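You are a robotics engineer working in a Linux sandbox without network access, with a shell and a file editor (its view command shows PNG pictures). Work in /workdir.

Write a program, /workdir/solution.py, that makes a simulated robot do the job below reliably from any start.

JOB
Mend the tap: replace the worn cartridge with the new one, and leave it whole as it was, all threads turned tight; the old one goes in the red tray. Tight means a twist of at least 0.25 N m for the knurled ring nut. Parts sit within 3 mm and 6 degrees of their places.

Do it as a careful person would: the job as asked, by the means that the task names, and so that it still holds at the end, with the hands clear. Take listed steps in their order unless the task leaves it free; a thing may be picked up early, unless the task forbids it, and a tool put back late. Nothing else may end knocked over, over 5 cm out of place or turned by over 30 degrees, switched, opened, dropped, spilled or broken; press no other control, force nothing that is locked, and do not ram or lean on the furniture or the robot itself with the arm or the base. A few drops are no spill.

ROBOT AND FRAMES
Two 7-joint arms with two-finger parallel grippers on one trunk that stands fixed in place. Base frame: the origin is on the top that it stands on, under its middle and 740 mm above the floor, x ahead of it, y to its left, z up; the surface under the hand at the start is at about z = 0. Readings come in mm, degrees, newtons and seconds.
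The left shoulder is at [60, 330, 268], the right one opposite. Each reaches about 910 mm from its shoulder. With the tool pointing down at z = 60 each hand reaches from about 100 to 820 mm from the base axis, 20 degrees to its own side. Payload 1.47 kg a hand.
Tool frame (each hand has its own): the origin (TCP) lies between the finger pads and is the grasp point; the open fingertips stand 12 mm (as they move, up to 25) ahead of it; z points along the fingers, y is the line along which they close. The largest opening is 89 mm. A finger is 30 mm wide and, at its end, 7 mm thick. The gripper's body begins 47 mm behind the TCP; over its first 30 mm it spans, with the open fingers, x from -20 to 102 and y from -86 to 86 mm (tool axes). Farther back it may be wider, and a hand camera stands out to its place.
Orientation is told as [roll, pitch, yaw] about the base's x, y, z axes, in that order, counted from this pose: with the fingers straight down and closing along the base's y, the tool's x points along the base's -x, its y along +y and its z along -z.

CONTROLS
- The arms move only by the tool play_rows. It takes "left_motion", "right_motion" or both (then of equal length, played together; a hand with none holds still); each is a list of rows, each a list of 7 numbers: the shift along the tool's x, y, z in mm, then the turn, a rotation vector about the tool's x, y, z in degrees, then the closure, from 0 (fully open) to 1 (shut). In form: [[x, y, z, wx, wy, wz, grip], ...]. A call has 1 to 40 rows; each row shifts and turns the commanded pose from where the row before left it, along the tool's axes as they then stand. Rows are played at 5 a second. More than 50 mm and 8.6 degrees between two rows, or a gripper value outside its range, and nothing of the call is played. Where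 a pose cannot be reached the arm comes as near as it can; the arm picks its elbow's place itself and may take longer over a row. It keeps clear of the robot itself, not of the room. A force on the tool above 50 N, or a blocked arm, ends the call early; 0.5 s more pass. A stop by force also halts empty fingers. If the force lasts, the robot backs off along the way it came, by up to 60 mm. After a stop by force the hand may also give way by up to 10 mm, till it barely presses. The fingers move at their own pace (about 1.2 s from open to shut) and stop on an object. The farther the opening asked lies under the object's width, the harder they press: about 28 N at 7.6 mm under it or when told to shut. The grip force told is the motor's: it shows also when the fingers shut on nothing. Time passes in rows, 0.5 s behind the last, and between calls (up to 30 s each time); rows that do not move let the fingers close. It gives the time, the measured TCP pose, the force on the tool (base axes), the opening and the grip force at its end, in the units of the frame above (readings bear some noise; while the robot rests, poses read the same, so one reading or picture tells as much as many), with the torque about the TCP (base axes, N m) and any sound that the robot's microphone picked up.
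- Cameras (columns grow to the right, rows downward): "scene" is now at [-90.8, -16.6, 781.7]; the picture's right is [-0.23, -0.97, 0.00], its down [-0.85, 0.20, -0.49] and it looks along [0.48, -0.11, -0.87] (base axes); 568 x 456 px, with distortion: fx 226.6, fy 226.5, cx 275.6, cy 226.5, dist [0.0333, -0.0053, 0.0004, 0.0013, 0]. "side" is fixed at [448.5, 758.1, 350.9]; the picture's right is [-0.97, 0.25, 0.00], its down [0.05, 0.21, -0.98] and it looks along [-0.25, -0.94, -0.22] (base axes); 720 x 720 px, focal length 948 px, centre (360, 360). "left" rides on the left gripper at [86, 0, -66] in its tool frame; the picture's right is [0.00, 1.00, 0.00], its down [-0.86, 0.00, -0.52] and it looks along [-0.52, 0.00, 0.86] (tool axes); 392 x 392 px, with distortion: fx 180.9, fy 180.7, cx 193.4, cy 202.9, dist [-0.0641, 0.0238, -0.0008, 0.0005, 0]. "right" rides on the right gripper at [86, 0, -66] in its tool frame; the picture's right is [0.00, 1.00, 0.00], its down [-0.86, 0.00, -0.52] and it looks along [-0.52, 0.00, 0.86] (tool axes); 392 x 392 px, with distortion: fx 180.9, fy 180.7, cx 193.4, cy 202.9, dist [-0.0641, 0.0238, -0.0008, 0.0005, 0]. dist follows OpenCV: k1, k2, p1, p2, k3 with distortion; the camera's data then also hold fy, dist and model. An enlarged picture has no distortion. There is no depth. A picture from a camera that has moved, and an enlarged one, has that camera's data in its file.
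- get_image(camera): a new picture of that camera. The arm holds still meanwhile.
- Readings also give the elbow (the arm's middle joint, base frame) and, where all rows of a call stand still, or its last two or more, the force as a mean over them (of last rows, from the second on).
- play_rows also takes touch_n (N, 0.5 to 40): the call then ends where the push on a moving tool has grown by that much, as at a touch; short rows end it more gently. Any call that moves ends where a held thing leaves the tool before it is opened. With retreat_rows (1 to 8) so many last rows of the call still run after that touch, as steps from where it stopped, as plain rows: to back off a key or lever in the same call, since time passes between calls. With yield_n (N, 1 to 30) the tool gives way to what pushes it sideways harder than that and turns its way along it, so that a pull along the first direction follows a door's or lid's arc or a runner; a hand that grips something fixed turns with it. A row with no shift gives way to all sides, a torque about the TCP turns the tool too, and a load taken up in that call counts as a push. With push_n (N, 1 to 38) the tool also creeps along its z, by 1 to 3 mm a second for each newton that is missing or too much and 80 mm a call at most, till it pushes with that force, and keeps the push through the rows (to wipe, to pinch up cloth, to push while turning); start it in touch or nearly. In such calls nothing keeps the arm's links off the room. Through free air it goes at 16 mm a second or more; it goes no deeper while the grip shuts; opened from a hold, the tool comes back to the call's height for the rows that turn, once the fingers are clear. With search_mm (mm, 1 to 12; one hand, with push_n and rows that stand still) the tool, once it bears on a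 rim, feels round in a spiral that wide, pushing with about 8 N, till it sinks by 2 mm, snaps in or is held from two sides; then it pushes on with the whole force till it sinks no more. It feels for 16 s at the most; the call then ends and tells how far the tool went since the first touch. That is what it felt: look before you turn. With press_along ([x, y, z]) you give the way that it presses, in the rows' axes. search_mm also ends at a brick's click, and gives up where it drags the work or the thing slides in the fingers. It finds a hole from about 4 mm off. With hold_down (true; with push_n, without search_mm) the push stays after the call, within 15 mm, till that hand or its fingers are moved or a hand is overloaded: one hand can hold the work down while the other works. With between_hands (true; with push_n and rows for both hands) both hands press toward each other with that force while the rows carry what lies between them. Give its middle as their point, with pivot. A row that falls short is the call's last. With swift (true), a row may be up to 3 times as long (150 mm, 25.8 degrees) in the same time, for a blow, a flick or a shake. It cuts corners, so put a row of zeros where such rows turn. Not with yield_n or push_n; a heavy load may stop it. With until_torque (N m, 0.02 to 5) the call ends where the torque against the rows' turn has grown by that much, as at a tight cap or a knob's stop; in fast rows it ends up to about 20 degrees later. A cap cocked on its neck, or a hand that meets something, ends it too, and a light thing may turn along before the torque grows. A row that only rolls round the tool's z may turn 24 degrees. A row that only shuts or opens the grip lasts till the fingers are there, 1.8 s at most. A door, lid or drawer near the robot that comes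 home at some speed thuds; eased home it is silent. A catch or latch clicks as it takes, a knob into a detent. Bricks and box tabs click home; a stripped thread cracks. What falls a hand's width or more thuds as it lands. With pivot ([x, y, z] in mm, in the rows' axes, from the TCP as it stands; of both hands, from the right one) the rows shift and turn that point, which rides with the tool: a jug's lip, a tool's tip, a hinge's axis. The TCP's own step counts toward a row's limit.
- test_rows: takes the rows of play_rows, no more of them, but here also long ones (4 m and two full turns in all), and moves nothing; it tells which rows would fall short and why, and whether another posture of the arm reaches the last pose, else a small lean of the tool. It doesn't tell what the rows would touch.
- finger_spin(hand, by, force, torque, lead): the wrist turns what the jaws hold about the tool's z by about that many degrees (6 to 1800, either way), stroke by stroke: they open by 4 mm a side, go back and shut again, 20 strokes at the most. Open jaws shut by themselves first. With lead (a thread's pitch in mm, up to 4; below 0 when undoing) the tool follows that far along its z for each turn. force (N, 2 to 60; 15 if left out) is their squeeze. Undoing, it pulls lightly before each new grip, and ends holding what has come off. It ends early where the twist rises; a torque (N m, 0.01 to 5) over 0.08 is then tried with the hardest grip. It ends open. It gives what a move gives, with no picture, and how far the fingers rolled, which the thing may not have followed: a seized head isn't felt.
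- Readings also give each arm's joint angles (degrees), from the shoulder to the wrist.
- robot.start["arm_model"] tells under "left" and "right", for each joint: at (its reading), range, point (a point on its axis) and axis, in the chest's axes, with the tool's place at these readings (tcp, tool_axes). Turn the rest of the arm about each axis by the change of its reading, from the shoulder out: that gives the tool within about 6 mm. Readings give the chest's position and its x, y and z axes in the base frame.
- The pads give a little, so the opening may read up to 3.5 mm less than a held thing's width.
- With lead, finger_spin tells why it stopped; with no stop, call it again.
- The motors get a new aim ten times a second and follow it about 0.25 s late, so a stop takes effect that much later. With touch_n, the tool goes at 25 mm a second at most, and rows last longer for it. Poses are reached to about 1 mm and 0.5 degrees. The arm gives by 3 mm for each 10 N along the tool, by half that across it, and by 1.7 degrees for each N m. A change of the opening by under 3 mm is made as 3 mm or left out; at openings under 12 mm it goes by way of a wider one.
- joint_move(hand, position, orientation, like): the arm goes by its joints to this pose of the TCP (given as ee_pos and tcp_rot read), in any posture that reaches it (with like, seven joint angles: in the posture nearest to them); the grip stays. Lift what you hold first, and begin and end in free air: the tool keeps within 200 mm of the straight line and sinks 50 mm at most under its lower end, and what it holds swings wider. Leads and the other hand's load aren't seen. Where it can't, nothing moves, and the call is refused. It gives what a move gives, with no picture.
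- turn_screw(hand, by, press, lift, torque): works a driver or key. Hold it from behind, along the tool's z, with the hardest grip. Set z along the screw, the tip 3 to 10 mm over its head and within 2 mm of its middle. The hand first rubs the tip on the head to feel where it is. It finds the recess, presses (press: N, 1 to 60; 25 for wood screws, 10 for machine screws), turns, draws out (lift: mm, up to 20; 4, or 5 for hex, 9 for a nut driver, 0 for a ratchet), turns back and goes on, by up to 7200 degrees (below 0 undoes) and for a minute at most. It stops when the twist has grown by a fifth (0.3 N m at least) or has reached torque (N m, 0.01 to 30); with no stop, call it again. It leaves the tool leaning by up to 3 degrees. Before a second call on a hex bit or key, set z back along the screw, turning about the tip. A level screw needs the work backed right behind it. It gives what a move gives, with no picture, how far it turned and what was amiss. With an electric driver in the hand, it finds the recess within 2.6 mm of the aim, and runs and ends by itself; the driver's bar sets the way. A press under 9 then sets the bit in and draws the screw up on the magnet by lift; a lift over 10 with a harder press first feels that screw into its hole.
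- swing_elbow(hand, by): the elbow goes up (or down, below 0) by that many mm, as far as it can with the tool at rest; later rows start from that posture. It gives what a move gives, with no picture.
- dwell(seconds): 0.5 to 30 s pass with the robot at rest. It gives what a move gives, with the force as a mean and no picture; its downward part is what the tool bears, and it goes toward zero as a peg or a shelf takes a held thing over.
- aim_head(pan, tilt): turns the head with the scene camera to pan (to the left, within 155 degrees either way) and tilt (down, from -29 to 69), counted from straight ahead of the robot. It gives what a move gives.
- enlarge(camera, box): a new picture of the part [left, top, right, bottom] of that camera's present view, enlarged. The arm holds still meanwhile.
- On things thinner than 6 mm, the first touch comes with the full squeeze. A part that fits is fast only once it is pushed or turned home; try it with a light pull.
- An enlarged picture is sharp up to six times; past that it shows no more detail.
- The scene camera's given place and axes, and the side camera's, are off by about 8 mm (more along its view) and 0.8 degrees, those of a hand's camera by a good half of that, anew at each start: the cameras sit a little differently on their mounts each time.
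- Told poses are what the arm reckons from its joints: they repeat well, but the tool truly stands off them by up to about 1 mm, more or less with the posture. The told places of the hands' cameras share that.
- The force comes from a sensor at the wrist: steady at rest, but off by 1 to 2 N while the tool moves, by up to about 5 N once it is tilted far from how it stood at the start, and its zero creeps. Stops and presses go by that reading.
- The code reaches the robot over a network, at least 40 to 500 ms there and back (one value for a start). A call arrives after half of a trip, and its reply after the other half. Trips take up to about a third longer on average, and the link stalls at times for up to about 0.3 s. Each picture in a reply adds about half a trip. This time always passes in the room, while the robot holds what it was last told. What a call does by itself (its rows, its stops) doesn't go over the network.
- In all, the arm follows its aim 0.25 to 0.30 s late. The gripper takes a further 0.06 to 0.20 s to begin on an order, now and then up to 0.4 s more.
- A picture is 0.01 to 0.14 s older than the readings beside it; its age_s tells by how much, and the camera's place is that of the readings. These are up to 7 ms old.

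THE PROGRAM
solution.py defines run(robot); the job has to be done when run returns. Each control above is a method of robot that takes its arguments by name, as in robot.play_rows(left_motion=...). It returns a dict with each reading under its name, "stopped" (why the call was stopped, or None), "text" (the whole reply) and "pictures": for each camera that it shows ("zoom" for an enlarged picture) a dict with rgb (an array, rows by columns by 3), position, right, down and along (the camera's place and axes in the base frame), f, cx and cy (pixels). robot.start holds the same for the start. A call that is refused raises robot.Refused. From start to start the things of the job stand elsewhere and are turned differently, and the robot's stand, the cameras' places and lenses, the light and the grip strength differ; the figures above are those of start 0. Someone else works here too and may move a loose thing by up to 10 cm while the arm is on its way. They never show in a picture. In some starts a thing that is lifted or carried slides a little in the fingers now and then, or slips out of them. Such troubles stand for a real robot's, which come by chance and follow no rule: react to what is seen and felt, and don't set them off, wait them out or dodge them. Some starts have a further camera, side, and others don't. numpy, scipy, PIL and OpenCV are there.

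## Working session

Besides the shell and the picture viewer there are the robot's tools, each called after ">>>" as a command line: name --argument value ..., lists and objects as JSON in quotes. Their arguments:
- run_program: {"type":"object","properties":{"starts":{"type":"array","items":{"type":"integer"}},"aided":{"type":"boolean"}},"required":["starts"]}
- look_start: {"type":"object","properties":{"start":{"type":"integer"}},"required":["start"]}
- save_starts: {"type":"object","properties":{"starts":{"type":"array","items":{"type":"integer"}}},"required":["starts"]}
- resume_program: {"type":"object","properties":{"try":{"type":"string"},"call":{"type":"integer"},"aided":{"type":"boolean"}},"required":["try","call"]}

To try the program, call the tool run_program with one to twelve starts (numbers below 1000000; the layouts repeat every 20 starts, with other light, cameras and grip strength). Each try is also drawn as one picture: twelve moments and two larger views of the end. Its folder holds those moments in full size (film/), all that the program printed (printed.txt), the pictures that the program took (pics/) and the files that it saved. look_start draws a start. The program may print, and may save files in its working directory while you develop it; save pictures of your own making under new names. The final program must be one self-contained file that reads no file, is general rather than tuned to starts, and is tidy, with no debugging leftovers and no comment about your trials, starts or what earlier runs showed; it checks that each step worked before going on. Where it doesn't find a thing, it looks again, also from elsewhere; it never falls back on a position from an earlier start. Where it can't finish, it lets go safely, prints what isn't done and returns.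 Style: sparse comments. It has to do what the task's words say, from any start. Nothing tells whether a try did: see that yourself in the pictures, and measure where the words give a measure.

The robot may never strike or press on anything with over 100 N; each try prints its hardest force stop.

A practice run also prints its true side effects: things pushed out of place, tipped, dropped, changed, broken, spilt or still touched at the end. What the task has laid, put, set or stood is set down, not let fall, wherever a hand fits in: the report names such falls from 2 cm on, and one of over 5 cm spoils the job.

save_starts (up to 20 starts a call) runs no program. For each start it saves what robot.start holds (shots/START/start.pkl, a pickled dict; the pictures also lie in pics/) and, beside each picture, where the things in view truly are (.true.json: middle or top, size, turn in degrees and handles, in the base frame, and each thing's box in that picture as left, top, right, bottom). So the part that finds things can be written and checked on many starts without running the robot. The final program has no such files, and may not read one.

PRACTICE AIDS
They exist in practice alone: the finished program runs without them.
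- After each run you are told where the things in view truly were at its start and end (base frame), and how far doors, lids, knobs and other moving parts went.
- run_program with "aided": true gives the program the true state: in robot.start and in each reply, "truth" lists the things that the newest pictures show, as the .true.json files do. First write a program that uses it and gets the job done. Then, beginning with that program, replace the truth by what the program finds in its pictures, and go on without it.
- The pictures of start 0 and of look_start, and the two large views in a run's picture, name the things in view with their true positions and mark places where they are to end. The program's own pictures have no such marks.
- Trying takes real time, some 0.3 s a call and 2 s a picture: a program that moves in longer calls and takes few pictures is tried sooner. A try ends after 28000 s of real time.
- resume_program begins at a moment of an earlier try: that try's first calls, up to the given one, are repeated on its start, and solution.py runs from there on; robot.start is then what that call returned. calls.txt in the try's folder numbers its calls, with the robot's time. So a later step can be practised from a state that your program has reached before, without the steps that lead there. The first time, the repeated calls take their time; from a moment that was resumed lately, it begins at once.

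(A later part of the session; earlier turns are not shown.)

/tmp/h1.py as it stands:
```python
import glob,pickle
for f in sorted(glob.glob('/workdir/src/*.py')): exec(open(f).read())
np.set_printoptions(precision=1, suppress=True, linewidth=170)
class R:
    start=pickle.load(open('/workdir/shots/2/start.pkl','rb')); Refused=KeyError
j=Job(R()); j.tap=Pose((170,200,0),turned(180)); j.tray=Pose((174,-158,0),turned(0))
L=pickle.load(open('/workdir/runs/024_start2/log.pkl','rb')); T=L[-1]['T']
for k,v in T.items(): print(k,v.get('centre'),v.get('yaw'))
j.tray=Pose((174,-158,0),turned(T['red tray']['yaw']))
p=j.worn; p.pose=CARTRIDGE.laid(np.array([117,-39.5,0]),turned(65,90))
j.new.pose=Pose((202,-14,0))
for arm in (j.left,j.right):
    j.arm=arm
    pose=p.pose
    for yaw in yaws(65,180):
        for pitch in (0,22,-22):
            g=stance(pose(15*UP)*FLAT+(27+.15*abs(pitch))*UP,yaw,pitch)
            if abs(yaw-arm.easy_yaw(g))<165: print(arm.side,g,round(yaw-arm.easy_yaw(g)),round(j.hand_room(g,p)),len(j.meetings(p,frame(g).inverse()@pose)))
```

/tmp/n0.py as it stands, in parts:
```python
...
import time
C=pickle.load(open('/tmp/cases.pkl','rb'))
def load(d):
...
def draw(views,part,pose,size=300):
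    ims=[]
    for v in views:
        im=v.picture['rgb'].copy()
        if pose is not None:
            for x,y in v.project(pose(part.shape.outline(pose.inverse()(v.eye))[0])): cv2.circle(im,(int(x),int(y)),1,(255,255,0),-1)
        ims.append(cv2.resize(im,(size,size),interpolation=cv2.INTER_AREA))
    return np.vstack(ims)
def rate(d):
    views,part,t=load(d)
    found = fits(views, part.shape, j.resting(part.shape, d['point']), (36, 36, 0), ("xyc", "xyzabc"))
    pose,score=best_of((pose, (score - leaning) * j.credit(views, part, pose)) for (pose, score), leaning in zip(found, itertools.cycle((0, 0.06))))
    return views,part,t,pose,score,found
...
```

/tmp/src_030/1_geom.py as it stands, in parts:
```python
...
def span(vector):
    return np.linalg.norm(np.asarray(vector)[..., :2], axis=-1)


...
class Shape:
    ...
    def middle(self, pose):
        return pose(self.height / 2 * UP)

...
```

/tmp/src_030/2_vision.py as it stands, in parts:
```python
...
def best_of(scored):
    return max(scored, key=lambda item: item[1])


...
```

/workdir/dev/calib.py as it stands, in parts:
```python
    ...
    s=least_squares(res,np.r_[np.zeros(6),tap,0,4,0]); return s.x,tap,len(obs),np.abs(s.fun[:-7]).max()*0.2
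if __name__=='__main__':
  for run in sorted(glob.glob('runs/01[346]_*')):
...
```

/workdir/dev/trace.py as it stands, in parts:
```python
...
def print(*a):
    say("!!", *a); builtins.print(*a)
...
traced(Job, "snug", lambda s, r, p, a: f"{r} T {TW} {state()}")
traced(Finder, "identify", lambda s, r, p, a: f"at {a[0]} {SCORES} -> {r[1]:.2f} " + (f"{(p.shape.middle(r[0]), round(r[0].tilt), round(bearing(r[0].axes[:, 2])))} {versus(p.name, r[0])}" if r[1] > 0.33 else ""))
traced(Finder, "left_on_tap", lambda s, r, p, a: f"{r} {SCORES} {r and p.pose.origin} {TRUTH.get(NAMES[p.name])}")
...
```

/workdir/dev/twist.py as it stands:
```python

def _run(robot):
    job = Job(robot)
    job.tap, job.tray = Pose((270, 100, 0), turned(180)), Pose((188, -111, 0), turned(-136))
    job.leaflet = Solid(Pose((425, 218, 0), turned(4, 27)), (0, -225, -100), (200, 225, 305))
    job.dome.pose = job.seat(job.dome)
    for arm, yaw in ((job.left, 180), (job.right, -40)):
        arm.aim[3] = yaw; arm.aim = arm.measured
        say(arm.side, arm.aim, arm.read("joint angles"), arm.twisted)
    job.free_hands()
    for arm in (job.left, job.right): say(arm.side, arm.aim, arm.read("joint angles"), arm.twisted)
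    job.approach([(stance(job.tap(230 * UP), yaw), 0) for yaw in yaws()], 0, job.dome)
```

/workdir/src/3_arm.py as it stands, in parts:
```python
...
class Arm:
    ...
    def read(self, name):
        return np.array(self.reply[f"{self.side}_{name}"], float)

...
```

```bash
cd /workdir && cut -c1-260 runs/034_start13/log.txt | grep -v "^    \^\|^    ~\|stow\|test_rows" | tail -22; cat runs/034_start13/calls.txt | tail -32 | tr '\n' ';'
```

```text
left [290.5 399.  329.9 179.9  -0.3   0.2] [  39.1  -23.9  -38.3  118.   165.5  -81.8 -174.6] True
right [ 470.4 -405.1  330.   -39.6    0.    -0.2] [-165.3   13.   157.9  112.8   -5.1   79.5 -146.3] True
  untwist  right [ 189.8   -0.   300.6 -111.4    0.     0. ] q [ 51.6 -25.1  13.9 128.4   6.   76.1  -5.8] 
  untwist  left [190.1  -0.4 300.4 111.5   0.    0.2] q [ 50.8 -25.   14.4 128.4   6.4  76.1  -6.1] 
free_hands  #31 t=261 at l [190.1  -0.4 300.4 111.5   0.    0.2] F=[-0.7 -0.7 -0.1] w=42.2 [38s]
left [190.1  -0.4 300.4 111.5   0.    0.2] [ 50.8 -25.   14.4 128.4   6.4  76.1  -6.1] False
right [ 470. -405.  330.  -40.    0.    0.] [  33.6  -16.1  -38.2  113.    -9.8   80.  -141.4] False
approach dome [270. 100. 230. 135.   0.   0.] strain 3 room 192 q [ 41.6 -31.9   5.2 145.7   2.8  66.1  -0.1] 
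135 222.5 s test_rows;136 223.6 s swing_elbow;137 224.8 s play_rows;138 225.0 s test_rows;139 232.4 s play_rows;140 233.8 s play_rows;141 234.9 s play_rows;142 238.6 s joint_move;143 238.8 s test_rows;144 240.0 s play_rows;145 247.3 s play_rows;146 248.8 s swing_elbow;147 249.9 s play_rows;148 250.2 s test_rows;149 250.4 s test_rows;150 250.6 s test_rows;151 250.9 s test_rows;152 251.1 s test_rows;153 251.4 s test_rows;154 251.6 s test_rows;155 251.9 s test_rows;156 252.1 s test_rows;157 252.3 s test_rows;158 252.6 s test_rows;159 253.6 s swing_elbow;160 254.8 s play_rows;161 260.9 s joint_move;162 261.2 s test_rows;163 262.3 s play_rows;164 262.7 s test_rows;165 264.2 s play_rows;166 265.8 s play_rows;
```

```bash
cd /workdir && grep -l "leant" runs/02[4-9]*/log.txt runs/03*/log.txt; rm dev/twist.py; ./mk dev/trace.py dev/drop.py && rm -rf /tmp/src_035 && cp -r src /tmp/src_035
```

```text
runs/025_start2/log.txt
runs/031_start13/log.txt
```

>>> run_program --starts '[6,10,13,15,0,1,3,4,5,7]' --aided true

```text
start 6: the program ran to its end; ended at 2723 s after 1502 calls; force stops 0; side effects: none; picture: runs/035_start6/film.png
truly, at the start (base frame, mm): new cartridge middle [293.0, -21.0, 39.0], turned -7.0 degrees; chrome dome middle [220.0, 150.0, 122.0], turned -90.0 degrees; mixer lever middle [186.0, 150.0, 158.0], turned -90.0 degrees; scrap top [277.0, -179.0, 4.0], turned -69.0 degrees; leaflet middle [492.0, 273.0, 133.0], turned -74.0 degrees; contact glue tube middle [540.0, 660.0, 75.0], turned -99.0 degrees; red tray middle [277.0, -179.0, 13.0], turned -69.0 degrees
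truly, at the end (base frame, mm): new cartridge middle [219.0, 150.0, 121.0], turned -91.0 degrees; knurled ring nut middle [220.0, 150.0, 117.0], turned -87.0 degrees; chrome dome middle [220.0, 150.0, 122.0], turned 60.0 degrees; mixer lever middle [265.0, -240.0, 47.0], turned -163.0 degrees; worn cartridge middle [264.0, -268.0, 32.0], turned 151.0 degrees; scrap top [275.0, -211.0, 4.0], turned -66.0 degrees; leaflet middle [492.0, 273.0, 133.0], turned -74.0 degrees; red tray middle [275.0, -211.0, 13.0], turned -66.0 degrees
lever: the held thing left the tool
lever: it is not where it was
dome: the held thing left the tool
dome: it cannot be passed to the other hand
ring nut: the held thing left the tool
ring nut: stopped in row 12 (left hand): the held thing left the tool; the commanded pose is now the measured one
ring nut: stopped in row 5 (right hand): the held thing left the tool; the commanded pose is now the measured one
lever: the held thing left the tool
lever: stopped in row 6 (left hand): the held thing left the tool; the commanded pose is now the measured one
lever: stopped in row 24 (left hand): the held thing left the tool; the commanded pose is now the measured one
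Stopped: the lever was not found. Not done: snap the lever on.

start 10: the program ran to its end; ended at 2581 s after 1596 calls; force stops 0; side effects: none; picture: runs/035_start10/film.png
truly, at the start (base frame, mm): new cartridge middle [319.0, 210.0, 39.0], turned 103.0 degrees; chrome dome middle [220.0, 200.0, 122.0], turned -90.0 degrees; mixer lever middle [186.0, 200.0, 158.0], turned -90.0 degrees; scrap top [165.0, -12.0, 4.0], turned -103.0 degrees; leaflet middle [512.0, 223.0, 133.0], turned -85.0 degrees; contact glue tube middle [540.0, 710.0, 75.0], turned -99.0 degrees; red tray middle [165.0, -12.0, 13.0], turned -103.0 degrees
truly, at the end (base frame, mm): new cartridge middle [319.0, 210.0, 39.0], turned 103.0 degrees; knurled ring nut middle [96.0, 12.0, 23.0], turned 173.0 degrees; chrome dome middle [315.0, 325.0, 17.0], turned 14.0 degrees; mixer lever middle [318.0, 25.0, 14.0], turned -139.0 degrees; worn cartridge middle [219.0, 200.0, 121.0], turned -90.0 degrees; scrap top [161.0, -28.0, 4.0], turned -108.0 degrees; leaflet middle [512.0, 223.0, 133.0], turned -85.0 degrees
ring nut: the held thing left the tool
ring nut: no hand can get at it
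ring nut: no hand can get at it
ring nut: no hand can get at it
ring nut: no hand can get at it
ring nut: no hand can get at it
ring nut: no hand can get at it
ring nut: no hand can get at it
Stopped: the ring nut could not be handled. Not done: unscrew the ring nut, put the worn cartridge in the tray, fit the new cartridge, tighten the ring nut, snap the dome on, snap the lever on.

start 13: the program ran to its end; ended at 1654 s after 882 calls; force stops 0; side effects: none; picture: runs/035_start13/film.png
truly, at the start (base frame, mm): new cartridge middle [346.0, -12.0, 39.0], turned -111.0 degrees; chrome dome middle [270.0, 100.0, 122.0], turned -90.0 degrees; mixer lever middle [236.0, 100.0, 158.0], turned -90.0 degrees; scrap top [188.0, -111.0, 4.0], turned -136.0 degrees; leaflet middle [495.0, 218.0, 133.0], turned -86.0 degrees; red tray middle [188.0, -111.0, 13.0], turned -136.0 degrees
truly, at the end (base frame, mm): new cartridge middle [269.0, 100.0, 121.0], turned -91.0 degrees; knurled ring nut middle [270.0, 100.0, 117.0], turned -51.0 degrees; chrome dome middle [270.0, 100.0, 122.0], turned -89.0 degrees; mixer lever middle [288.0, 177.0, 26.0], turned 39.0 degrees; worn cartridge middle [185.0, -111.0, 43.0], turned -118.0 degrees; scrap top [188.0, -111.0, 4.0], turned -136.0 degrees; leaflet middle [495.0, 218.0, 133.0], turned -86.0 degrees; red tray middle [188.0, -111.0, 13.0], turned -136.0 degrees
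lever: the held thing left the tool
lever: it is not where it was
lever: the held thing left the tool
Stopped: the lever was not found. Not done: snap the lever on.

start 15: the program ran to its end; ended at 1837 s after 1262 calls; force stops 0; side effects: none; picture: runs/035_start15/film.png
truly, at the start (base frame, mm): new cartridge middle [111.0, -1.0, 39.0], turned 177.0 degrees; chrome dome middle [170.0, 150.0, 122.0], turned -90.0 degrees; mixer lever middle [136.0, 150.0, 158.0], turned -90.0 degrees; scrap top [164.0, -161.0, 4.0], turned -80.0 degrees; leaflet middle [423.0, 204.0, 133.0], turned -78.0 degrees; contact glue tube middle [490.0, 660.0, 75.0], turned -99.0 degrees
truly, at the end (base frame, mm): new cartridge middle [168.0, 150.0, 121.0], turned -92.0 degrees; knurled ring nut middle [170.0, -89.0, 24.0], turned 175.0 degrees; chrome dome middle [363.0, -101.0, 17.0], turned -85.0 degrees; mixer lever middle [284.0, -13.0, 14.0], turned -143.0 degrees; worn cartridge middle [156.0, -171.0, 43.0], turned -100.0 degrees; scrap top [153.0, -171.0, 4.0], turned -72.0 degrees; leaflet middle [425.0, 206.0, 133.0], turned -77.0 degrees; red tray middle [153.0, -171.0, 13.0], turned -72.0 degrees
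lever: the held thing left the tool
ring nut: stopped in row 5 (left hand): the held thing left the tool; the commanded pose is now the measured one
ring nut: stopped in row 5 (left hand): the held thing left the tool; the commanded pose is now the measured one
ring nut: it is not where it was
new cartridge: the held thing left the tool
new cartridge: it cannot be passed to the other hand
new cartridge: stopped in row 6 (left hand): the held thing left the tool; the commanded pose is now the measured one
ring nut: the held thing left the tool
Stopped: the ring nut was not found. Not done: tighten the ring nut, snap the dome on, snap the lever on.

start 0: the program ran to its end; ended at 984 s after 695 calls; force stops 0; side effects: none; picture: runs/035_start0/film.png
truly, at the start (base frame, mm): new cartridge middle [206.0, 86.0, 39.0], turned -69.0 degrees; chrome dome middle [320.0, 50.0, 122.0], turned -90.0 degrees; mixer lever middle [286.0, 50.0, 158.0], turned -90.0 degrees; worn cartridge middle [318.0, 50.0, 121.0], turned -90.0 degrees; scrap top [225.0, -128.0, 4.0], turned 38.0 degrees; leaflet middle [570.0, 41.0, 133.0], turned -90.0 degrees; red tray middle [225.0, -128.0, 13.0], turned 38.0 degrees
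truly, at the end (base frame, mm): new cartridge middle [318.0, 50.0, 121.0], turned -90.0 degrees; chrome dome middle [320.0, 50.0, 122.0], turned -92.0 degrees; mixer lever middle [286.0, 50.0, 158.0], turned -89.0 degrees; worn cartridge middle [224.0, -132.0, 43.0], turned -116.0 degrees; scrap top [225.0, -128.0, 4.0], turned 38.0 degrees; red tray middle [225.0, -128.0, 13.0], turned 38.0 degrees
dome: the held thing left the tool
ring nut: the held thing left the tool
ring nut: the held thing left the tool
lever: the held thing left the tool

start 1: the program ran to its end; ended at 1609 s after 923 calls; force stops 0; side effects: tp nut on the floor; picture: runs/035_start1/film.png
truly, at the start (base frame, mm): new cartridge middle [393.0, 35.0, 39.0], turned 47.0 degrees; chrome dome middle [220.0, 150.0, 122.0], turned -90.0 degrees; mixer lever middle [186.0, 150.0, 158.0], turned -90.0 degrees; worn cartridge middle [218.0, 150.0, 121.0], turned -90.0 degrees; scrap top [271.0, -191.0, 4.0], turned -107.0 degrees; leaflet middle [462.0, 320.0, 133.0], turned -106.0 degrees; red tray middle [271.0, -191.0, 13.0], turned -107.0 degrees
truly, at the end (base frame, mm): new cartridge middle [219.0, 150.0, 121.0], turned -92.0 degrees; chrome dome middle [266.0, 0.0, 17.0], turned -162.0 degrees; mixer lever middle [180.0, -20.0, 14.0], turned -161.0 degrees; worn cartridge middle [269.0, -195.0, 43.0], turned -83.0 degrees; scrap top [271.0, -191.0, 4.0], turned -107.0 degrees; leaflet middle [464.0, 321.0, 133.0], turned -106.0 degrees; red tray middle [271.0, -191.0, 13.0], turned -107.0 degrees
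new cartridge: the held thing left the tool
new cartridge: the other hand did not get it
new cartridge: stopped in row 16 (left hand): the arm was blocked (forearm on something outside); the commanded pose is now the measured one
ring nut: the held thing left the tool
Stopped: the ring nut was not found. Not done: tighten the ring nut, snap the dome on, snap the lever on.

start 3: the program ran to its end; ended at 931 s after 488 calls; force stops 0; side effects: none; picture: runs/035_start3/film.png
truly, at the start (base frame, mm): new cartridge middle [249.0, 61.0, 39.0], turned -167.0 degrees; chrome dome middle [170.0, 150.0, 122.0], turned -90.0 degrees; mixer lever middle [136.0, 150.0, 158.0], turned -90.0 degrees; scrap top [257.0, -53.0, 4.0], turned -102.0 degrees; red tray middle [257.0, -53.0, 13.0], turned -102.0 degrees; leaflet middle [445.0, 312.0, 133.0], turned -70.0 degrees
truly, at the end (base frame, mm): new cartridge middle [168.0, 150.0, 121.0], turned -90.0 degrees; chrome dome middle [170.0, 150.0, 122.0], turned 22.0 degrees; mixer lever middle [137.0, 150.0, 158.0], turned -90.0 degrees; worn cartridge middle [258.0, -56.0, 43.0], turned -63.0 degrees; scrap top [257.0, -53.0, 4.0], turned -102.0 degrees; red tray middle [257.0, -53.0, 13.0], turned -102.0 degrees
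ring nut: the held thing left the tool
dome: the held thing left the tool

start 4: the program ran to its end; ended at 1557 s after 862 calls; force stops 0; side effects: none; picture: runs/035_start4/film.png
truly, at the start (base frame, mm): new cartridge middle [249.0, 113.0, 39.0], turned 60.0 degrees; chrome dome middle [320.0, 50.0, 122.0], turned -90.0 degrees; mixer lever middle [286.0, 50.0, 158.0], turned -90.0 degrees; worn cartridge middle [318.0, 50.0, 121.0], turned -90.0 degrees; scrap top [386.0, -154.0, 4.0], turned -135.0 degrees; red tray middle [386.0, -154.0, 13.0], turned -135.0 degrees; leaflet middle [631.0, 95.0, 133.0], turned -100.0 degrees
truly, at the end (base frame, mm): new cartridge middle [393.0, -156.0, 18.0], turned -148.0 degrees; knurled ring nut middle [190.0, -26.0, 9.0], turned -124.0 degrees; chrome dome middle [439.0, 99.0, 17.0], turned -17.0 degrees; mixer lever middle [261.0, 216.0, 14.0], turned -119.0 degrees; worn cartridge middle [380.0, -191.0, 43.0], turned -114.0 degrees; scrap top [389.0, -153.0, 4.0], turned -137.0 degrees; red tray middle [389.0, -153.0, 13.0], turned -137.0 degrees; leaflet middle [631.0, 95.0, 133.0], turned -100.0 degrees
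ring nut: the held thing left the tool
new cartridge: the held thing left the tool
new cartridge: stopped in row 6 (left hand): the held thing left the tool; the commanded pose is now the measured one
new cartridge: stopped in row 15 (left hand): the held thing left the tool; the commanded pose is now the measured one
Stopped: the new cartridge was not found. Not done: fit the new cartridge, tighten the ring nut, snap the dome on, snap the lever on.

start 5: the program ran to its end; ended at 1302 s after 816 calls; force stops 0; side effects: none; picture: runs/035_start5/film.png
truly, at the start (base frame, mm): new cartridge middle [218.0, 40.0, 39.0], turned -81.0 degrees; chrome dome middle [170.0, 150.0, 122.0], turned -90.0 degrees; mixer lever middle [136.0, 150.0, 158.0], turned -90.0 degrees; scrap top [188.0, -78.0, 4.0], turned -126.0 degrees; leaflet middle [435.0, 241.0, 133.0], turned -76.0 degrees; red tray middle [188.0, -78.0, 13.0], turned -126.0 degrees; contact glue tube middle [490.0, 660.0, 75.0], turned -99.0 degrees
truly, at the end (base frame, mm): new cartridge middle [169.0, 150.0, 121.0], turned -92.0 degrees; chrome dome middle [170.0, 150.0, 122.0], turned 121.0 degrees; mixer lever middle [137.0, 151.0, 158.0], turned -92.0 degrees; worn cartridge middle [182.0, -80.0, 43.0], turned -100.0 degrees; scrap top [177.0, -86.0, 4.0], turned -126.0 degrees; red tray middle [177.0, -86.0, 13.0], turned -126.0 degrees
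lever: the held thing left the tool
ring nut: the held thing left the tool
ring nut: the other hand cannot get at it
ring nut: the other hand cannot get at it
dome: the held thing left the tool
lever: the held thing left the tool

start 7: the program ran to its end; ended at 821 s after 573 calls; force stops 0; side effects: none; picture: runs/035_start7/film.png
truly, at the start (base frame, mm): new cartridge middle [267.0, 181.0, 39.0], turned -100.0 degrees; chrome dome middle [170.0, 150.0, 122.0], turned -90.0 degrees; mixer lever middle [136.0, 150.0, 158.0], turned -90.0 degrees; scrap top [52.0, -175.0, 4.0], turned -61.0 degrees; leaflet middle [504.0, 131.0, 133.0], turned -88.0 degrees
truly, at the end (base frame, mm): new cartridge middle [168.0, 150.0, 121.0], turned -90.0 degrees; chrome dome middle [170.0, 150.0, 122.0], turned -162.0 degrees; mixer lever middle [136.0, 150.0, 158.0], turned -90.0 degrees; worn cartridge middle [50.0, -142.0, 43.0], turned -58.0 degrees; scrap top [52.0, -175.0, 4.0], turned -61.0 degrees; red tray middle [52.0, -175.0, 13.0], turned -61.0 degrees
dome: the held thing left the tool
lever: the held thing left the tool
```

```bash
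cd /workdir && cat > /tmp/n6.py <<'E'
exec(open('/tmp/n0.py').read().replace("C=pickle.load(open('/tmp/cases.pkl','rb'))",""))
import re
NAMES = {"lever": "mixer lever", "dome": "chrome dome", "ring nut": "knurled ring nut", "worn cartridge": "worn cartridge", "new cartridge": "new cartridge"}
def cases(run,name):
    txt=open(f'/workdir/runs/{run}/log.txt').read(); L=pickle.load(open(f'/workdir/runs/{run}/log.pkl','rb'))
    pts=[(m[0],np.array(m[1].split(),float),m[2]) for m in re.findall(r'identify (.*?) at \[(.*?)\](.*)',txt)]
    idx=[i for i,r in enumerate(L) if r['tag'].endswith('identify')]; pairs=[]; k=0
    while k+1<len(idx):
        if idx[k+1]==idx[k]+1: pairs.append(idx[k]); k+=2
        else: k+=1
    end=L[-1]['T'][NAMES[name]]; out=[]
    for i,(n,point,rest) in zip(pairs[::-1],pts[::-1]):
        T=L[i+1]['T']
        if n==name and span(point-end['centre'])<50 and span(np.array(T[NAMES[name]]['centre'])-end['centre'])<5:
            out.append(dict(run=run,i=i,name=name,point=point,views=[(r['pic'],r['error'],r['green']) for r in L[i:i+2]],truth=[end],tap=L[i]['tap'],tray=T['red tray'],others=[(a,T[m]) for a,m in NAMES.items() if m in T and a!=name],rest=rest))
    return out[::-1],end
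if __name__=='__main__':
    ims=[]; keep=[]
    for run,name in (('035_start6','lever'),('035_start13','lever'),('035_start15','ring nut'),('035_start4','new cartridge'),('035_start10','ring nut')):
        cs,end=cases(run,name); print(run,end,len(cs))
        for d in cs[:3]: print('   ',d['i'],d['point'],d['rest'][:90])
        keep+=cs[:3]
        if cs:
            d=min(cs[:3],key=lambda d:span(d['point']-end['centre'])); views,part,t,pose,score,found=rate(d); print('  offline',round(score,2),part.shape.middle(pose),round(pose.tilt),round(max(s for _,s in found),2)); ims.append(draw(views,part,best_of(found)[0],300))
    cv2.imwrite('/tmp/n1.png',np.hstack(ims)[...,::-1]); pickle.dump(keep,open('/tmp/hard.pkl','wb'))
E
python3 /tmp/n6.py
```

```text
035_start6 {'name': 'mixer lever', 'centre': [265.0, -240.0, 47.0], 'size': [42.0, 109.0, 27.0], 'yaw': -163.0, 'tilt': 139, 'foot_top_z': [-1.0, 95.0]} 4
    255 [ 263.6 -211.2    3.9]  [[0.43, 0.46]] -> 0.34 (array([ 288.9, -167.4,   28.7]), 60, 26) TILTED [265.0, -240.0, 4
    258 [ 229.3 -245.4    0. ]  [[0.46, 0.49]] -> 0.36 (array([ 253.3, -214.4,   23.6]), 22, 89) TILTED [265.0, -240.0, 4
    268 [ 255.  -283.6    0. ]  [[0.35, 0.45]] -> 0.27  [21s]
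  offline 0.34 [ 288.8 -167.4   28.7] 60 0.45
035_start13 {'name': 'mixer lever', 'centre': [288.0, 177.0, 26.0], 'size': [42.0, 109.0, 27.0], 'yaw': 39.0, 'tilt': 90, 'foot_top_z': [-3.0, 56.0]} 4
    67 [274.6 146.6  13.5]  [[0.59, 0.59]] -> 0.39 (array([312.1, 197.4,  35.9]), 90, 130) TILTED [288.0, 177.0, 26.0
    73 [274.2 192.8   0.1]  [[0.49, 0.58]] -> 0.39 (array([314.3, 195.6,  20.6]), 98, 130) TILTED [288.0, 177.0, 26.0
    76 [319.9 201.8   0. ]  [[0.55, 0.56]] -> 0.41 (array([313.9, 196.8,  19.8]), 95, 128) TILTED [288.0, 177.0, 26.0
  offline 0.4 [312.6 197.7  20.1] 89 0.59
035_start15 {'name': 'knurled ring nut', 'centre': [170.0, -89.0, 24.0], 'size': [44.0, 44.0, 18.0], 'yaw': 175.0, 'tilt': 122, 'foot_top_z': [-4.0, 52.0]} 3
    155 [177.2 -69.7   0. ]  [[0.51, 0.47]] -> 0.35 (array([ 153.8, -101.2,   26.2]), 90, 96) TILTED [170.0, -89.0, 24
    167 [ 182.4 -123.4    4. ]  [[0.34, 0.51]] -> 0.28  
    173 [ 139.6 -112.2    3. ]  [[0.41, 0.54]] -> 0.31  
  offline 0.33 [ 154.4 -100.9   22.2] 90 0.49
035_start4 {'name': 'new cartridge', 'centre': [393.0, -156.0, 18.0], 'size': [30.0, 33.0, 78.0], 'yaw': -148.0, 'tilt': 90, 'foot_top_z': [-3.0, 40.0]} 3
    153 [ 382.8 -128.2    4. ]  [[0.48, 0.49]] -> 0.12  [15s]
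    162 [ 411.4 -166.3    4. ]  [[0.66, 0.69]] -> 0.00  
    168 [ 374.1 -195.5    4. ]  [[0.62, 0.63]] -> 0.00  [15s]
  offline 0.46 [ 393.1 -155.1   20.8] 87 0.69
035_start10 {'name': 'knurled ring nut', 'centre': [96.0, 12.0, 23.0], 'size': [44.0, 44.0, 18.0], 'yaw': 173.0, 'tilt': 90, 'foot_top_z': [-4.0, 49.0]} 13
    78 [69.4 23.2  0. ]  [[0.65, 0.66]] -> 0.45 (array([96.5, 13.5, 22.2]), 90, -98) TILTED [96.0, 12.0, 23.0] 90 
    84 [96.5 -2.4  0. ]  [[0.65, 0.68]] -> 0.50 (array([96.4, 13.2, 22.2]), 90, -98) TILTED [96.0, 12.0, 23.0] 90 
    103 [92.3 14.5  0.4]  [[0.75, 0.78]] -> 0.57 (array([96.6, 13.2, 22.2]), 90, 82) TILTED [96.0, 12.0, 23.0] 90 y
  offline 0.57 [96.6 13.3 22.2] 90 0.78
```

View /tmp/n1.png

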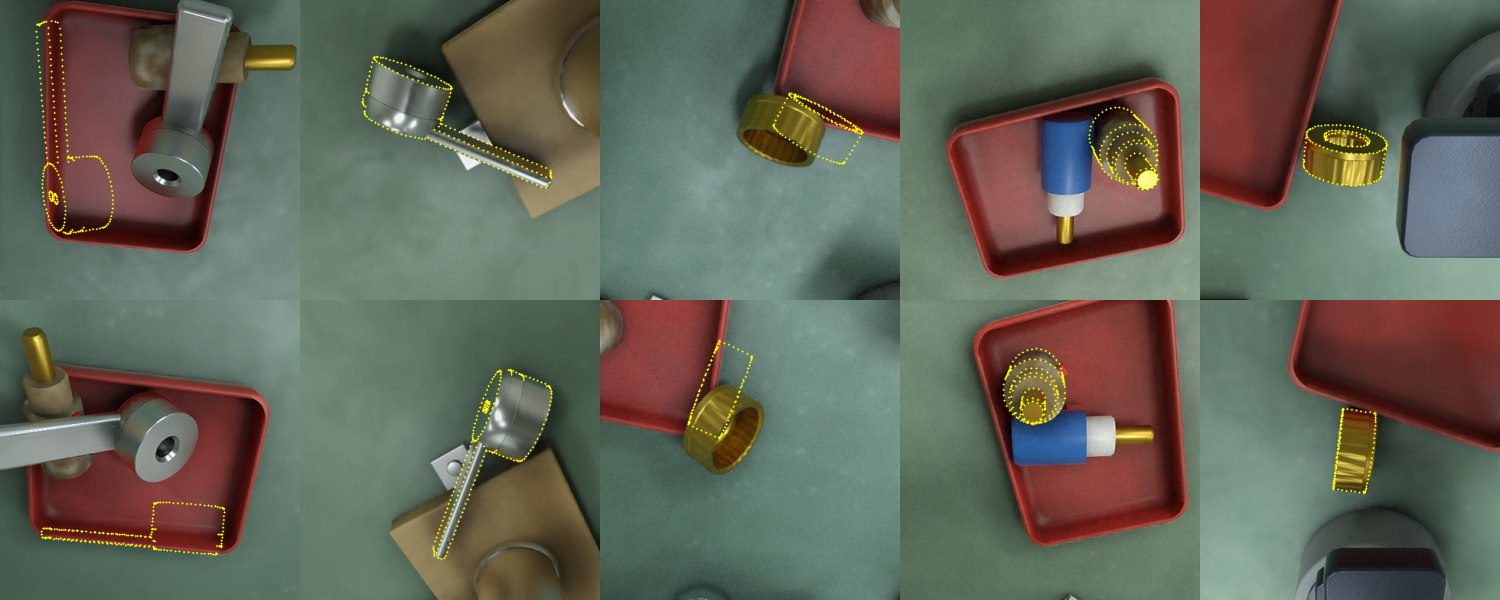

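```bash
cd /workdir && awk '/DROP/{f=1} f' runs/035_start10/log.txt | grep "test_rows" | sed 's/.*(row [0-9]*: //; s/; short.*//' | sort | uniq -c | sort -rn | head -4; echo; grep -B7 -A3 "forearm on" runs/035_start1/log.txt | grep -v "test_rows" | cut -c1-260 | head -12; echo; grep -B8 "other hand did not get it')" runs/035_start1/log.txt | grep -v "test_rows\|stow" | cut -c1-220; python3 - <<'E'
import pickle
for s in (5,6,10,15):
    L=pickle.load(open(f'/workdir/runs/035_start{s}/log.pkl','rb')); last=None
    for r in L:
        t=r['T'].get('red tray')
        if t and (last is None or abs(t['centre'][0]-last[0])+abs(t['centre'][1]-last[1])>3): print(s,r['n'],r['tag'][:40],t['centre'][:2],end=' | '); last=t['centre']
    print()
E
for s in 5 6 10 15; do grep -h "DROP\|drag \|left the tool; " runs/035_start$s/log.txt | grep -v "RAISED\|^!!" | sed 's/transfer[^ ]*//; s/t=.*//; s/play_rows.*/slip/' | tr -s ' ' | tr '\n' ';'; echo; done
```

```text
     11 the arm would meet the other arm
      2 the arm would meet the robot's body

    search new cartridge {'name': 'new cartridge', 'centre': [438.0, -74.0, 17.0], 'size': [30.0, 33.0, 78.0], 'yaw': -18.0, 'tilt': 90, 'foot_top_z': [-2.0, 35.0]} [17s]
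        approach new cartridge [437.5 -74.4  27.  162.3   0.    0. ] strain 29 room 52 q [ 26.1  27.5  23.2 107.  -14.2  48.5  38.7] 
      grasp new cartridge #376 t=653 at l [437.3 -74.5  26.9 162.3   0.   -0.1] F=[-0.2 -0.1 -0.2] w=78.0 [16s]
      hand_over RAISED Mishap('the other hand did not get it') #394 t=698 at r [ 290.6  -99.9  330.2 -179.8   44.8  -90. ] F=[0.8 0.1 0.4] w=41.0 []
!! new cartridge: the other hand did not get it
      stow  right [ 469.7 -355.6  329.5  -39.9    0.1    0.3] q [  16.7  -14.1  -17.9  114.3   -4.1   79.2 -140. ] left [299.6  19.4 338.1  -0.2  43.6  -2.9] q [  26.9    7.9    8.4   94.2   27.   111.8 -141. ] right [ 469.7 -355.6  329.5  -39.9    0.1    0.3]
        approach new cartridge [439.7 -25.2  27.  196.9   0.7   0. ] strain 60 room 40 q [  8.7  20.7  37.5 114.5 -17.5  49.9  72.5] 
   #408 play_rows ['the left forearm leant on something, up to 56 N', 'stopped in row 16 (left hand): the arm was blocked (forearm on something outside); the commanded pose is now the measured one']
      park RAISED Mishap('stopped in row 16 (left hand): the arm was blocked (forearm on something outside); the commanded pose is now the measured one') #408 t=736 at l [448.8 -30.3  31.3 197.3   1.9   1.4] F=[-0.1  0.2 -1.1] w=78.0 []
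!! new cartridge: stopped in row 16 (left hand): the arm was blocked (forearm on something outside); the commanded pose is now the measured one
      release new cartridge #411 t=742 at l [449.6 -31.2  29.9 197.2   2.    1.5] F=[-0.3  0.3 -0.3] w=88.9 
      stow  right [ 469.7 -355.6  329.4  -39.9    0.1    0.3] q [  16.7  -14.1  -17.9  114.3   -4.1   79.2 -140. ] left [449.2 -30.5 204.2 197.2   2.    1.5] q [  9.   13.6  37.2 107.8 -10.7  59.5  67.7] right [ 469.7 -355.6  329.4  -39.9    0.1    0.3] q [  1

    free_hands  #357 t=618 at l [464.4 -82.7 204.3 163.6 -24.5   0. ] F=[-0.2  0.1 -0.7] w=88.9 [31s]
      approach new cartridge [439.5 -74.6 200.  120.    0.    0. ] strain -13 room 98 q [ 20.8  19.8  30.   99.  -10.8  64.2  -5.9] 
        approach new cartridge [437.9 -74.7 200.  210.    0.    0. ] strain 77 room 85 q [31.4 18.1 17.7 99.3 -5.9 63.6 81. ] 
      identify new cartridge at [437.9 -74.7   0. ] [[0.46, 0.58]] -> 0.52 (array([437.5, -74.4,  14.5]), 93, 72) TILTED [438.0, -74.0, 17.0] 90 yaw -18.0 z [-2.0, 35.0] 
    search new cartridge {'name': 'new cartridge', 'centre': [438.0, -74.0, 17.0], 'size': [30.0, 33.0, 78.0], 'yaw': -18.0, 'tilt': 90, 'foot_top_z': [-2.0, 35.0]} [17s]
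        approach new cartridge [437.5 -74.4  27.  162.3   0.    0. ] strain 29 room 52 q [ 26.1  27.5  23.2 107.  -14.2  48.5  38.7] 
      grasp new cartridge #376 t=653 at l [437.3 -74.5  26.9 162.3   0.   -0.1] F=[-0.2 -0.1 -0.2] w=78.0 [16s]
      hand_over RAISED Mishap('the other hand did not get it') #394 t=698 at r [ 290.6  -99.9  330.2 -179.8   44.8  -90. ] F=[0.8 0.1 0.4] w=41.0 []
5 9 survey [188.0, -78.0] | 5 686 transfer:lever/recover:lever/search [177.0, -86.0] | 
6 9 survey [277.0, -179.0] | 6 1264 transfer:lever/recover:lever/search [275.0, -211.0] | 
10 9 survey [165.0, -12.0] | 10 188 transfer:ring/recover:ring/search [161.0, -28.0] | 
15 9 survey [164.0, -161.0] | 15 893 transfer:ring/recover:ring/search [153.0, -171.0] | 
#### DROP lever #74 ;#### DROP ring nut #325 ;#### DROP dome #612 ;#### DROP lever #677 ;
#### DROP lever #69 ;#### DROP dome #247 ; #783 slip;#### DROP ring nut #806 ; #865 slip; #916 slip;#### DROP lever #1068 ; #1230 slip; #1255 slip;
#### DROP ring nut #179 ;
#### DROP lever #70 ; #201 slip; #233 slip;#### DROP new cartridge #662 ; #703 slip; #863 slip;#### DROP ring nut #883 ;
```

```bash
cd /workdir; ls; wc -l src/*.py; cat mk; cat src/1_geom.py
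```

```text
dev
lg
lm.py
mk
mont.py
pics
runs
shots
show.py
solution.py
src
start0
  179 src/1_geom.py
  174 src/2_vision.py
  203 src/3_arm.py
  252 src/4_bench.py
  100 src/5_search.py
  513 src/6_job.py
 1421 total
#!/bin/sh
cd /workdir; cat src/*.py "$@" > solution.py; python3 -c "import ast;ast.parse(open('solution.py').read())"
"""Replace a mixer tap's cartridge. Units: mm, degrees, N.

The left arm does the job and finds everything with its hand camera, by fitting outlines of the parts.
The right arm helps only to pick up a fallen part and to turn it upright.
"""
import contextlib
import functools
import itertools
import math

import cv2
import numpy as np
from scipy import ndimage
from scipy.optimize import least_squares, minimize
from scipy.spatial.transform import Rotation

UP = np.array([0.0, 0.0, 1.0])
FLAT = np.array([1.0, 1.0, 0.0])


class Mishap(Exception):
    """A step went wrong and may be tried again."""


class NoRoom(Mishap):
    """The hand cannot get to a place."""


class GiveUp(Exception):
    """The job cannot be finished."""


# Geometry

def unit(angle):
    angle = np.radians(angle)
    return np.stack([np.cos(angle), np.sin(angle), 0 * angle], -1)


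def bearing(vector):
    return math.degrees(math.atan2(vector[1], vector[0]))


def wrap(angle):
    return (angle + 180) % 360 - 180


def span(vector):
    return np.linalg.norm(np.asarray(vector)[..., :2], axis=-1)


def turned(yaw=0.0, pitch=0.0, roll=0.0):
    return Rotation.from_euler("xyz", [roll, pitch, yaw], degrees=True).as_matrix()


def lattice(xs, ys, zs):
    return np.stack(np.meshgrid(xs, ys, zs, indexing="ij"), -1).reshape(-1, 3).astype(float)


def around(reach, step):
    return step * np.arange(-(reach // step), reach // step + 1)


class Pose:
    def __init__(self, origin, axes=np.eye(3)):
        self.origin, self.axes = np.array(origin, float), axes

    def __call__(self, points):
        return self.origin + np.asarray(points) @ self.axes.T

    def __matmul__(self, other):
        return Pose(self(other.origin), self.axes @ other.axes)

    def inverse(self):
        return Pose(-self.origin @ self.axes, self.axes.T)

    @property
    def heading(self):
        return bearing(self.axes[:, 0])

    @property
    def tilt(self):
        return math.degrees(math.acos(np.clip(self.axes[2, 2], -1, 1)))


class Solid:
    """A box between two corners in a frame, or the upright cylinder inside that box."""

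    def __init__(self, pose, low, high, cylinder=False):
        self.pose, self.back, self.cylinder = pose, pose.inverse(), cylinder
        self.low, self.high = np.array(low, float), np.array(high, float)

    @classmethod
    def post(cls, pose, radius, height):
        return cls(pose, (-radius, -radius, 0), (radius, radius, height), True)

    def gap(self, points):
        local = self.back(points)
        out = np.maximum(self.low - local, local - self.high)
        if self.cylinder:
            out = np.stack([span(local) - self.high[0], out[..., 2]], -1)
        return np.linalg.norm(np.maximum(out, 0), axis=-1) + np.minimum(out.max(-1), 0)

    def corners(self):
        if self.cylinder:
            ring = self.high[0] * unit(np.arange(0, 360, 30))
            return self.pose(np.vstack([ring, ring + self.high[2] * UP]))
        return self.pose(lattice(*zip(self.low, self.high)))


class Shape:
    """A turned part: its (radius, height) profile, plus a handle along x and painted dots.

    smooth: heights at which the profile bends without a crease, so that it shows only from the side.
    """

    def __init__(self, profile, handle=None, dots=(), smooth=()):
        self.profile, self.dots, self.smooth = np.array(profile, float), dots, smooth
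        self.radius, self.height = self.profile.max(0)
        self.handle = Solid(Pose((0, 0, 0)), *handle) if handle else None
        self.skin = np.vstack([r * unit(np.arange(0, 360, 30)) + h * UP for r, h in profile if r > 0])
        if handle:
            (x0, y0, z0), (x1, y1, z1) = handle
            self.skin = np.vstack([self.skin, lattice(np.linspace(x0, x1, 5), (y0, y1), (z0, z1))])
        section = cv2.fillPoly(np.zeros((400, 160), np.uint8), [np.int32(4 * self.profile + [0, 8])], 1)
        self.section = cv2.erode(section, np.ones((5, 5), np.uint8)) > 0

    def solids(self, pose):
        tiers = ((15, 40), (11, 56), (5, 78)) if self is CARTRIDGE else ((self.radius, self.height),)
        solids = [Solid.post(pose, *tier) for tier in tiers]
        return solids + ([Solid(pose, self.handle.low, self.handle.high)] if self.handle else [])

    def laid(self, point, axes):
        """The pose in which the part, so turned, rests with its middle over a point."""
        return Pose(point - self.height / 2 * axes[:, 2] * FLAT - (self.skin @ axes[2]).min() * UP, axes)

    def middle(self, pose):
        return pose(self.height / 2 * UP)

    def contains(self, points):
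        rows = np.clip(4 * points[..., 2] + 8, 0, 399).astype(int)
        inside = self.section[rows, np.clip(4 * span(points), 0, 159).astype(int)]
        return inside | (self.handle.gap(points) < -0.5) if self.handle else inside

    def outline(self, eye):
        """Points on the edges that an eye sees, and the edges' directions, in the part's frame."""
        points, directions, lines = [], [], []
        rings = [(0, r, h) for r, h in self.profile if r > 0] + list(self.dots)
        for side, radius, height in rings:
            angles = np.linspace(0, 360, max(14, int(2.5 * radius)), endpoint=False)
            if height in self.smooth:
                ray = eye - height * UP
                angles = angles[unit(angles) @ ray - radius < 0.45 * np.linalg.norm(ray)]
            points.append(radius * unit(angles) + [0, side, height])
            directions.append(unit(angles + 90))
        for (r0, h0), (r1, h1) in zip(self.profile, self.profile[1:]):
            if h0 - h1 > 5 and abs(r0 - r1) < 1 and span(eye) > r0 > 0:
                for sign in (-1, 1):
                    rim = r0 * unit(bearing(eye) + sign * math.degrees(math.acos(r0 / span(eye))))
                    lines.append((rim + h0 * UP, rim + h1 * UP))
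        if self.handle:
            lines += [(a, b) for a, b in itertools.combinations(self.handle.corners(), 2)
                      if np.count_nonzero(a - b) == 1 and max(a[0], b[0]) > 2 * self.radius]
        for a, b in lines:
            length = np.linalg.norm(b - a)
            points.append(np.linspace(a, b, int(length / 3) + 3)[1:-1])
            directions.append(np.tile((b - a) / length, (len(points[-1]), 1)))
        points, directions = np.vstack(points), np.vstack(directions)
        rays = (eye - points) / np.linalg.norm(eye - points, axis=1, keepdims=True)
        seen = ~self.contains(points + rays * np.r_[1:50:0.7, 50:90:3][:, None, None]).any(0)
        return points[seen], directions[seen]


LEVER = Shape([(0, 27), (18.9, 27), (21.1, 22.3), (21.1, 15.4), (20.9, 0), (0, 0)],
              handle=((18, -9.5, 20.2), (87, 9.5, 26)), dots=((4, 2.8, 27), (-4, 2.8, 27)), smooth=(22.3, 15.4))
DOME = Shape([(11.9, 32.9), (22.4, 30.5), (26.1, 23.8), (25.7, 0), (23.5, 0), (23.5, 23), (21, 29)])
NUT = Shape([(12.5, 17.8), (22.2, 17.6), (22.2, 0), (19, 0), (19, 15), (11.7, 16.4)])
CARTRIDGE = Shape([(0, 77.8), (4.2, 77.8), (5.1, 76.5), (5.1, 55.6), (10, 55.6), (11.1, 54), (11.1, 40),
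                   (14.9, 40), (14.9, 1.6), (0, 0)])
```

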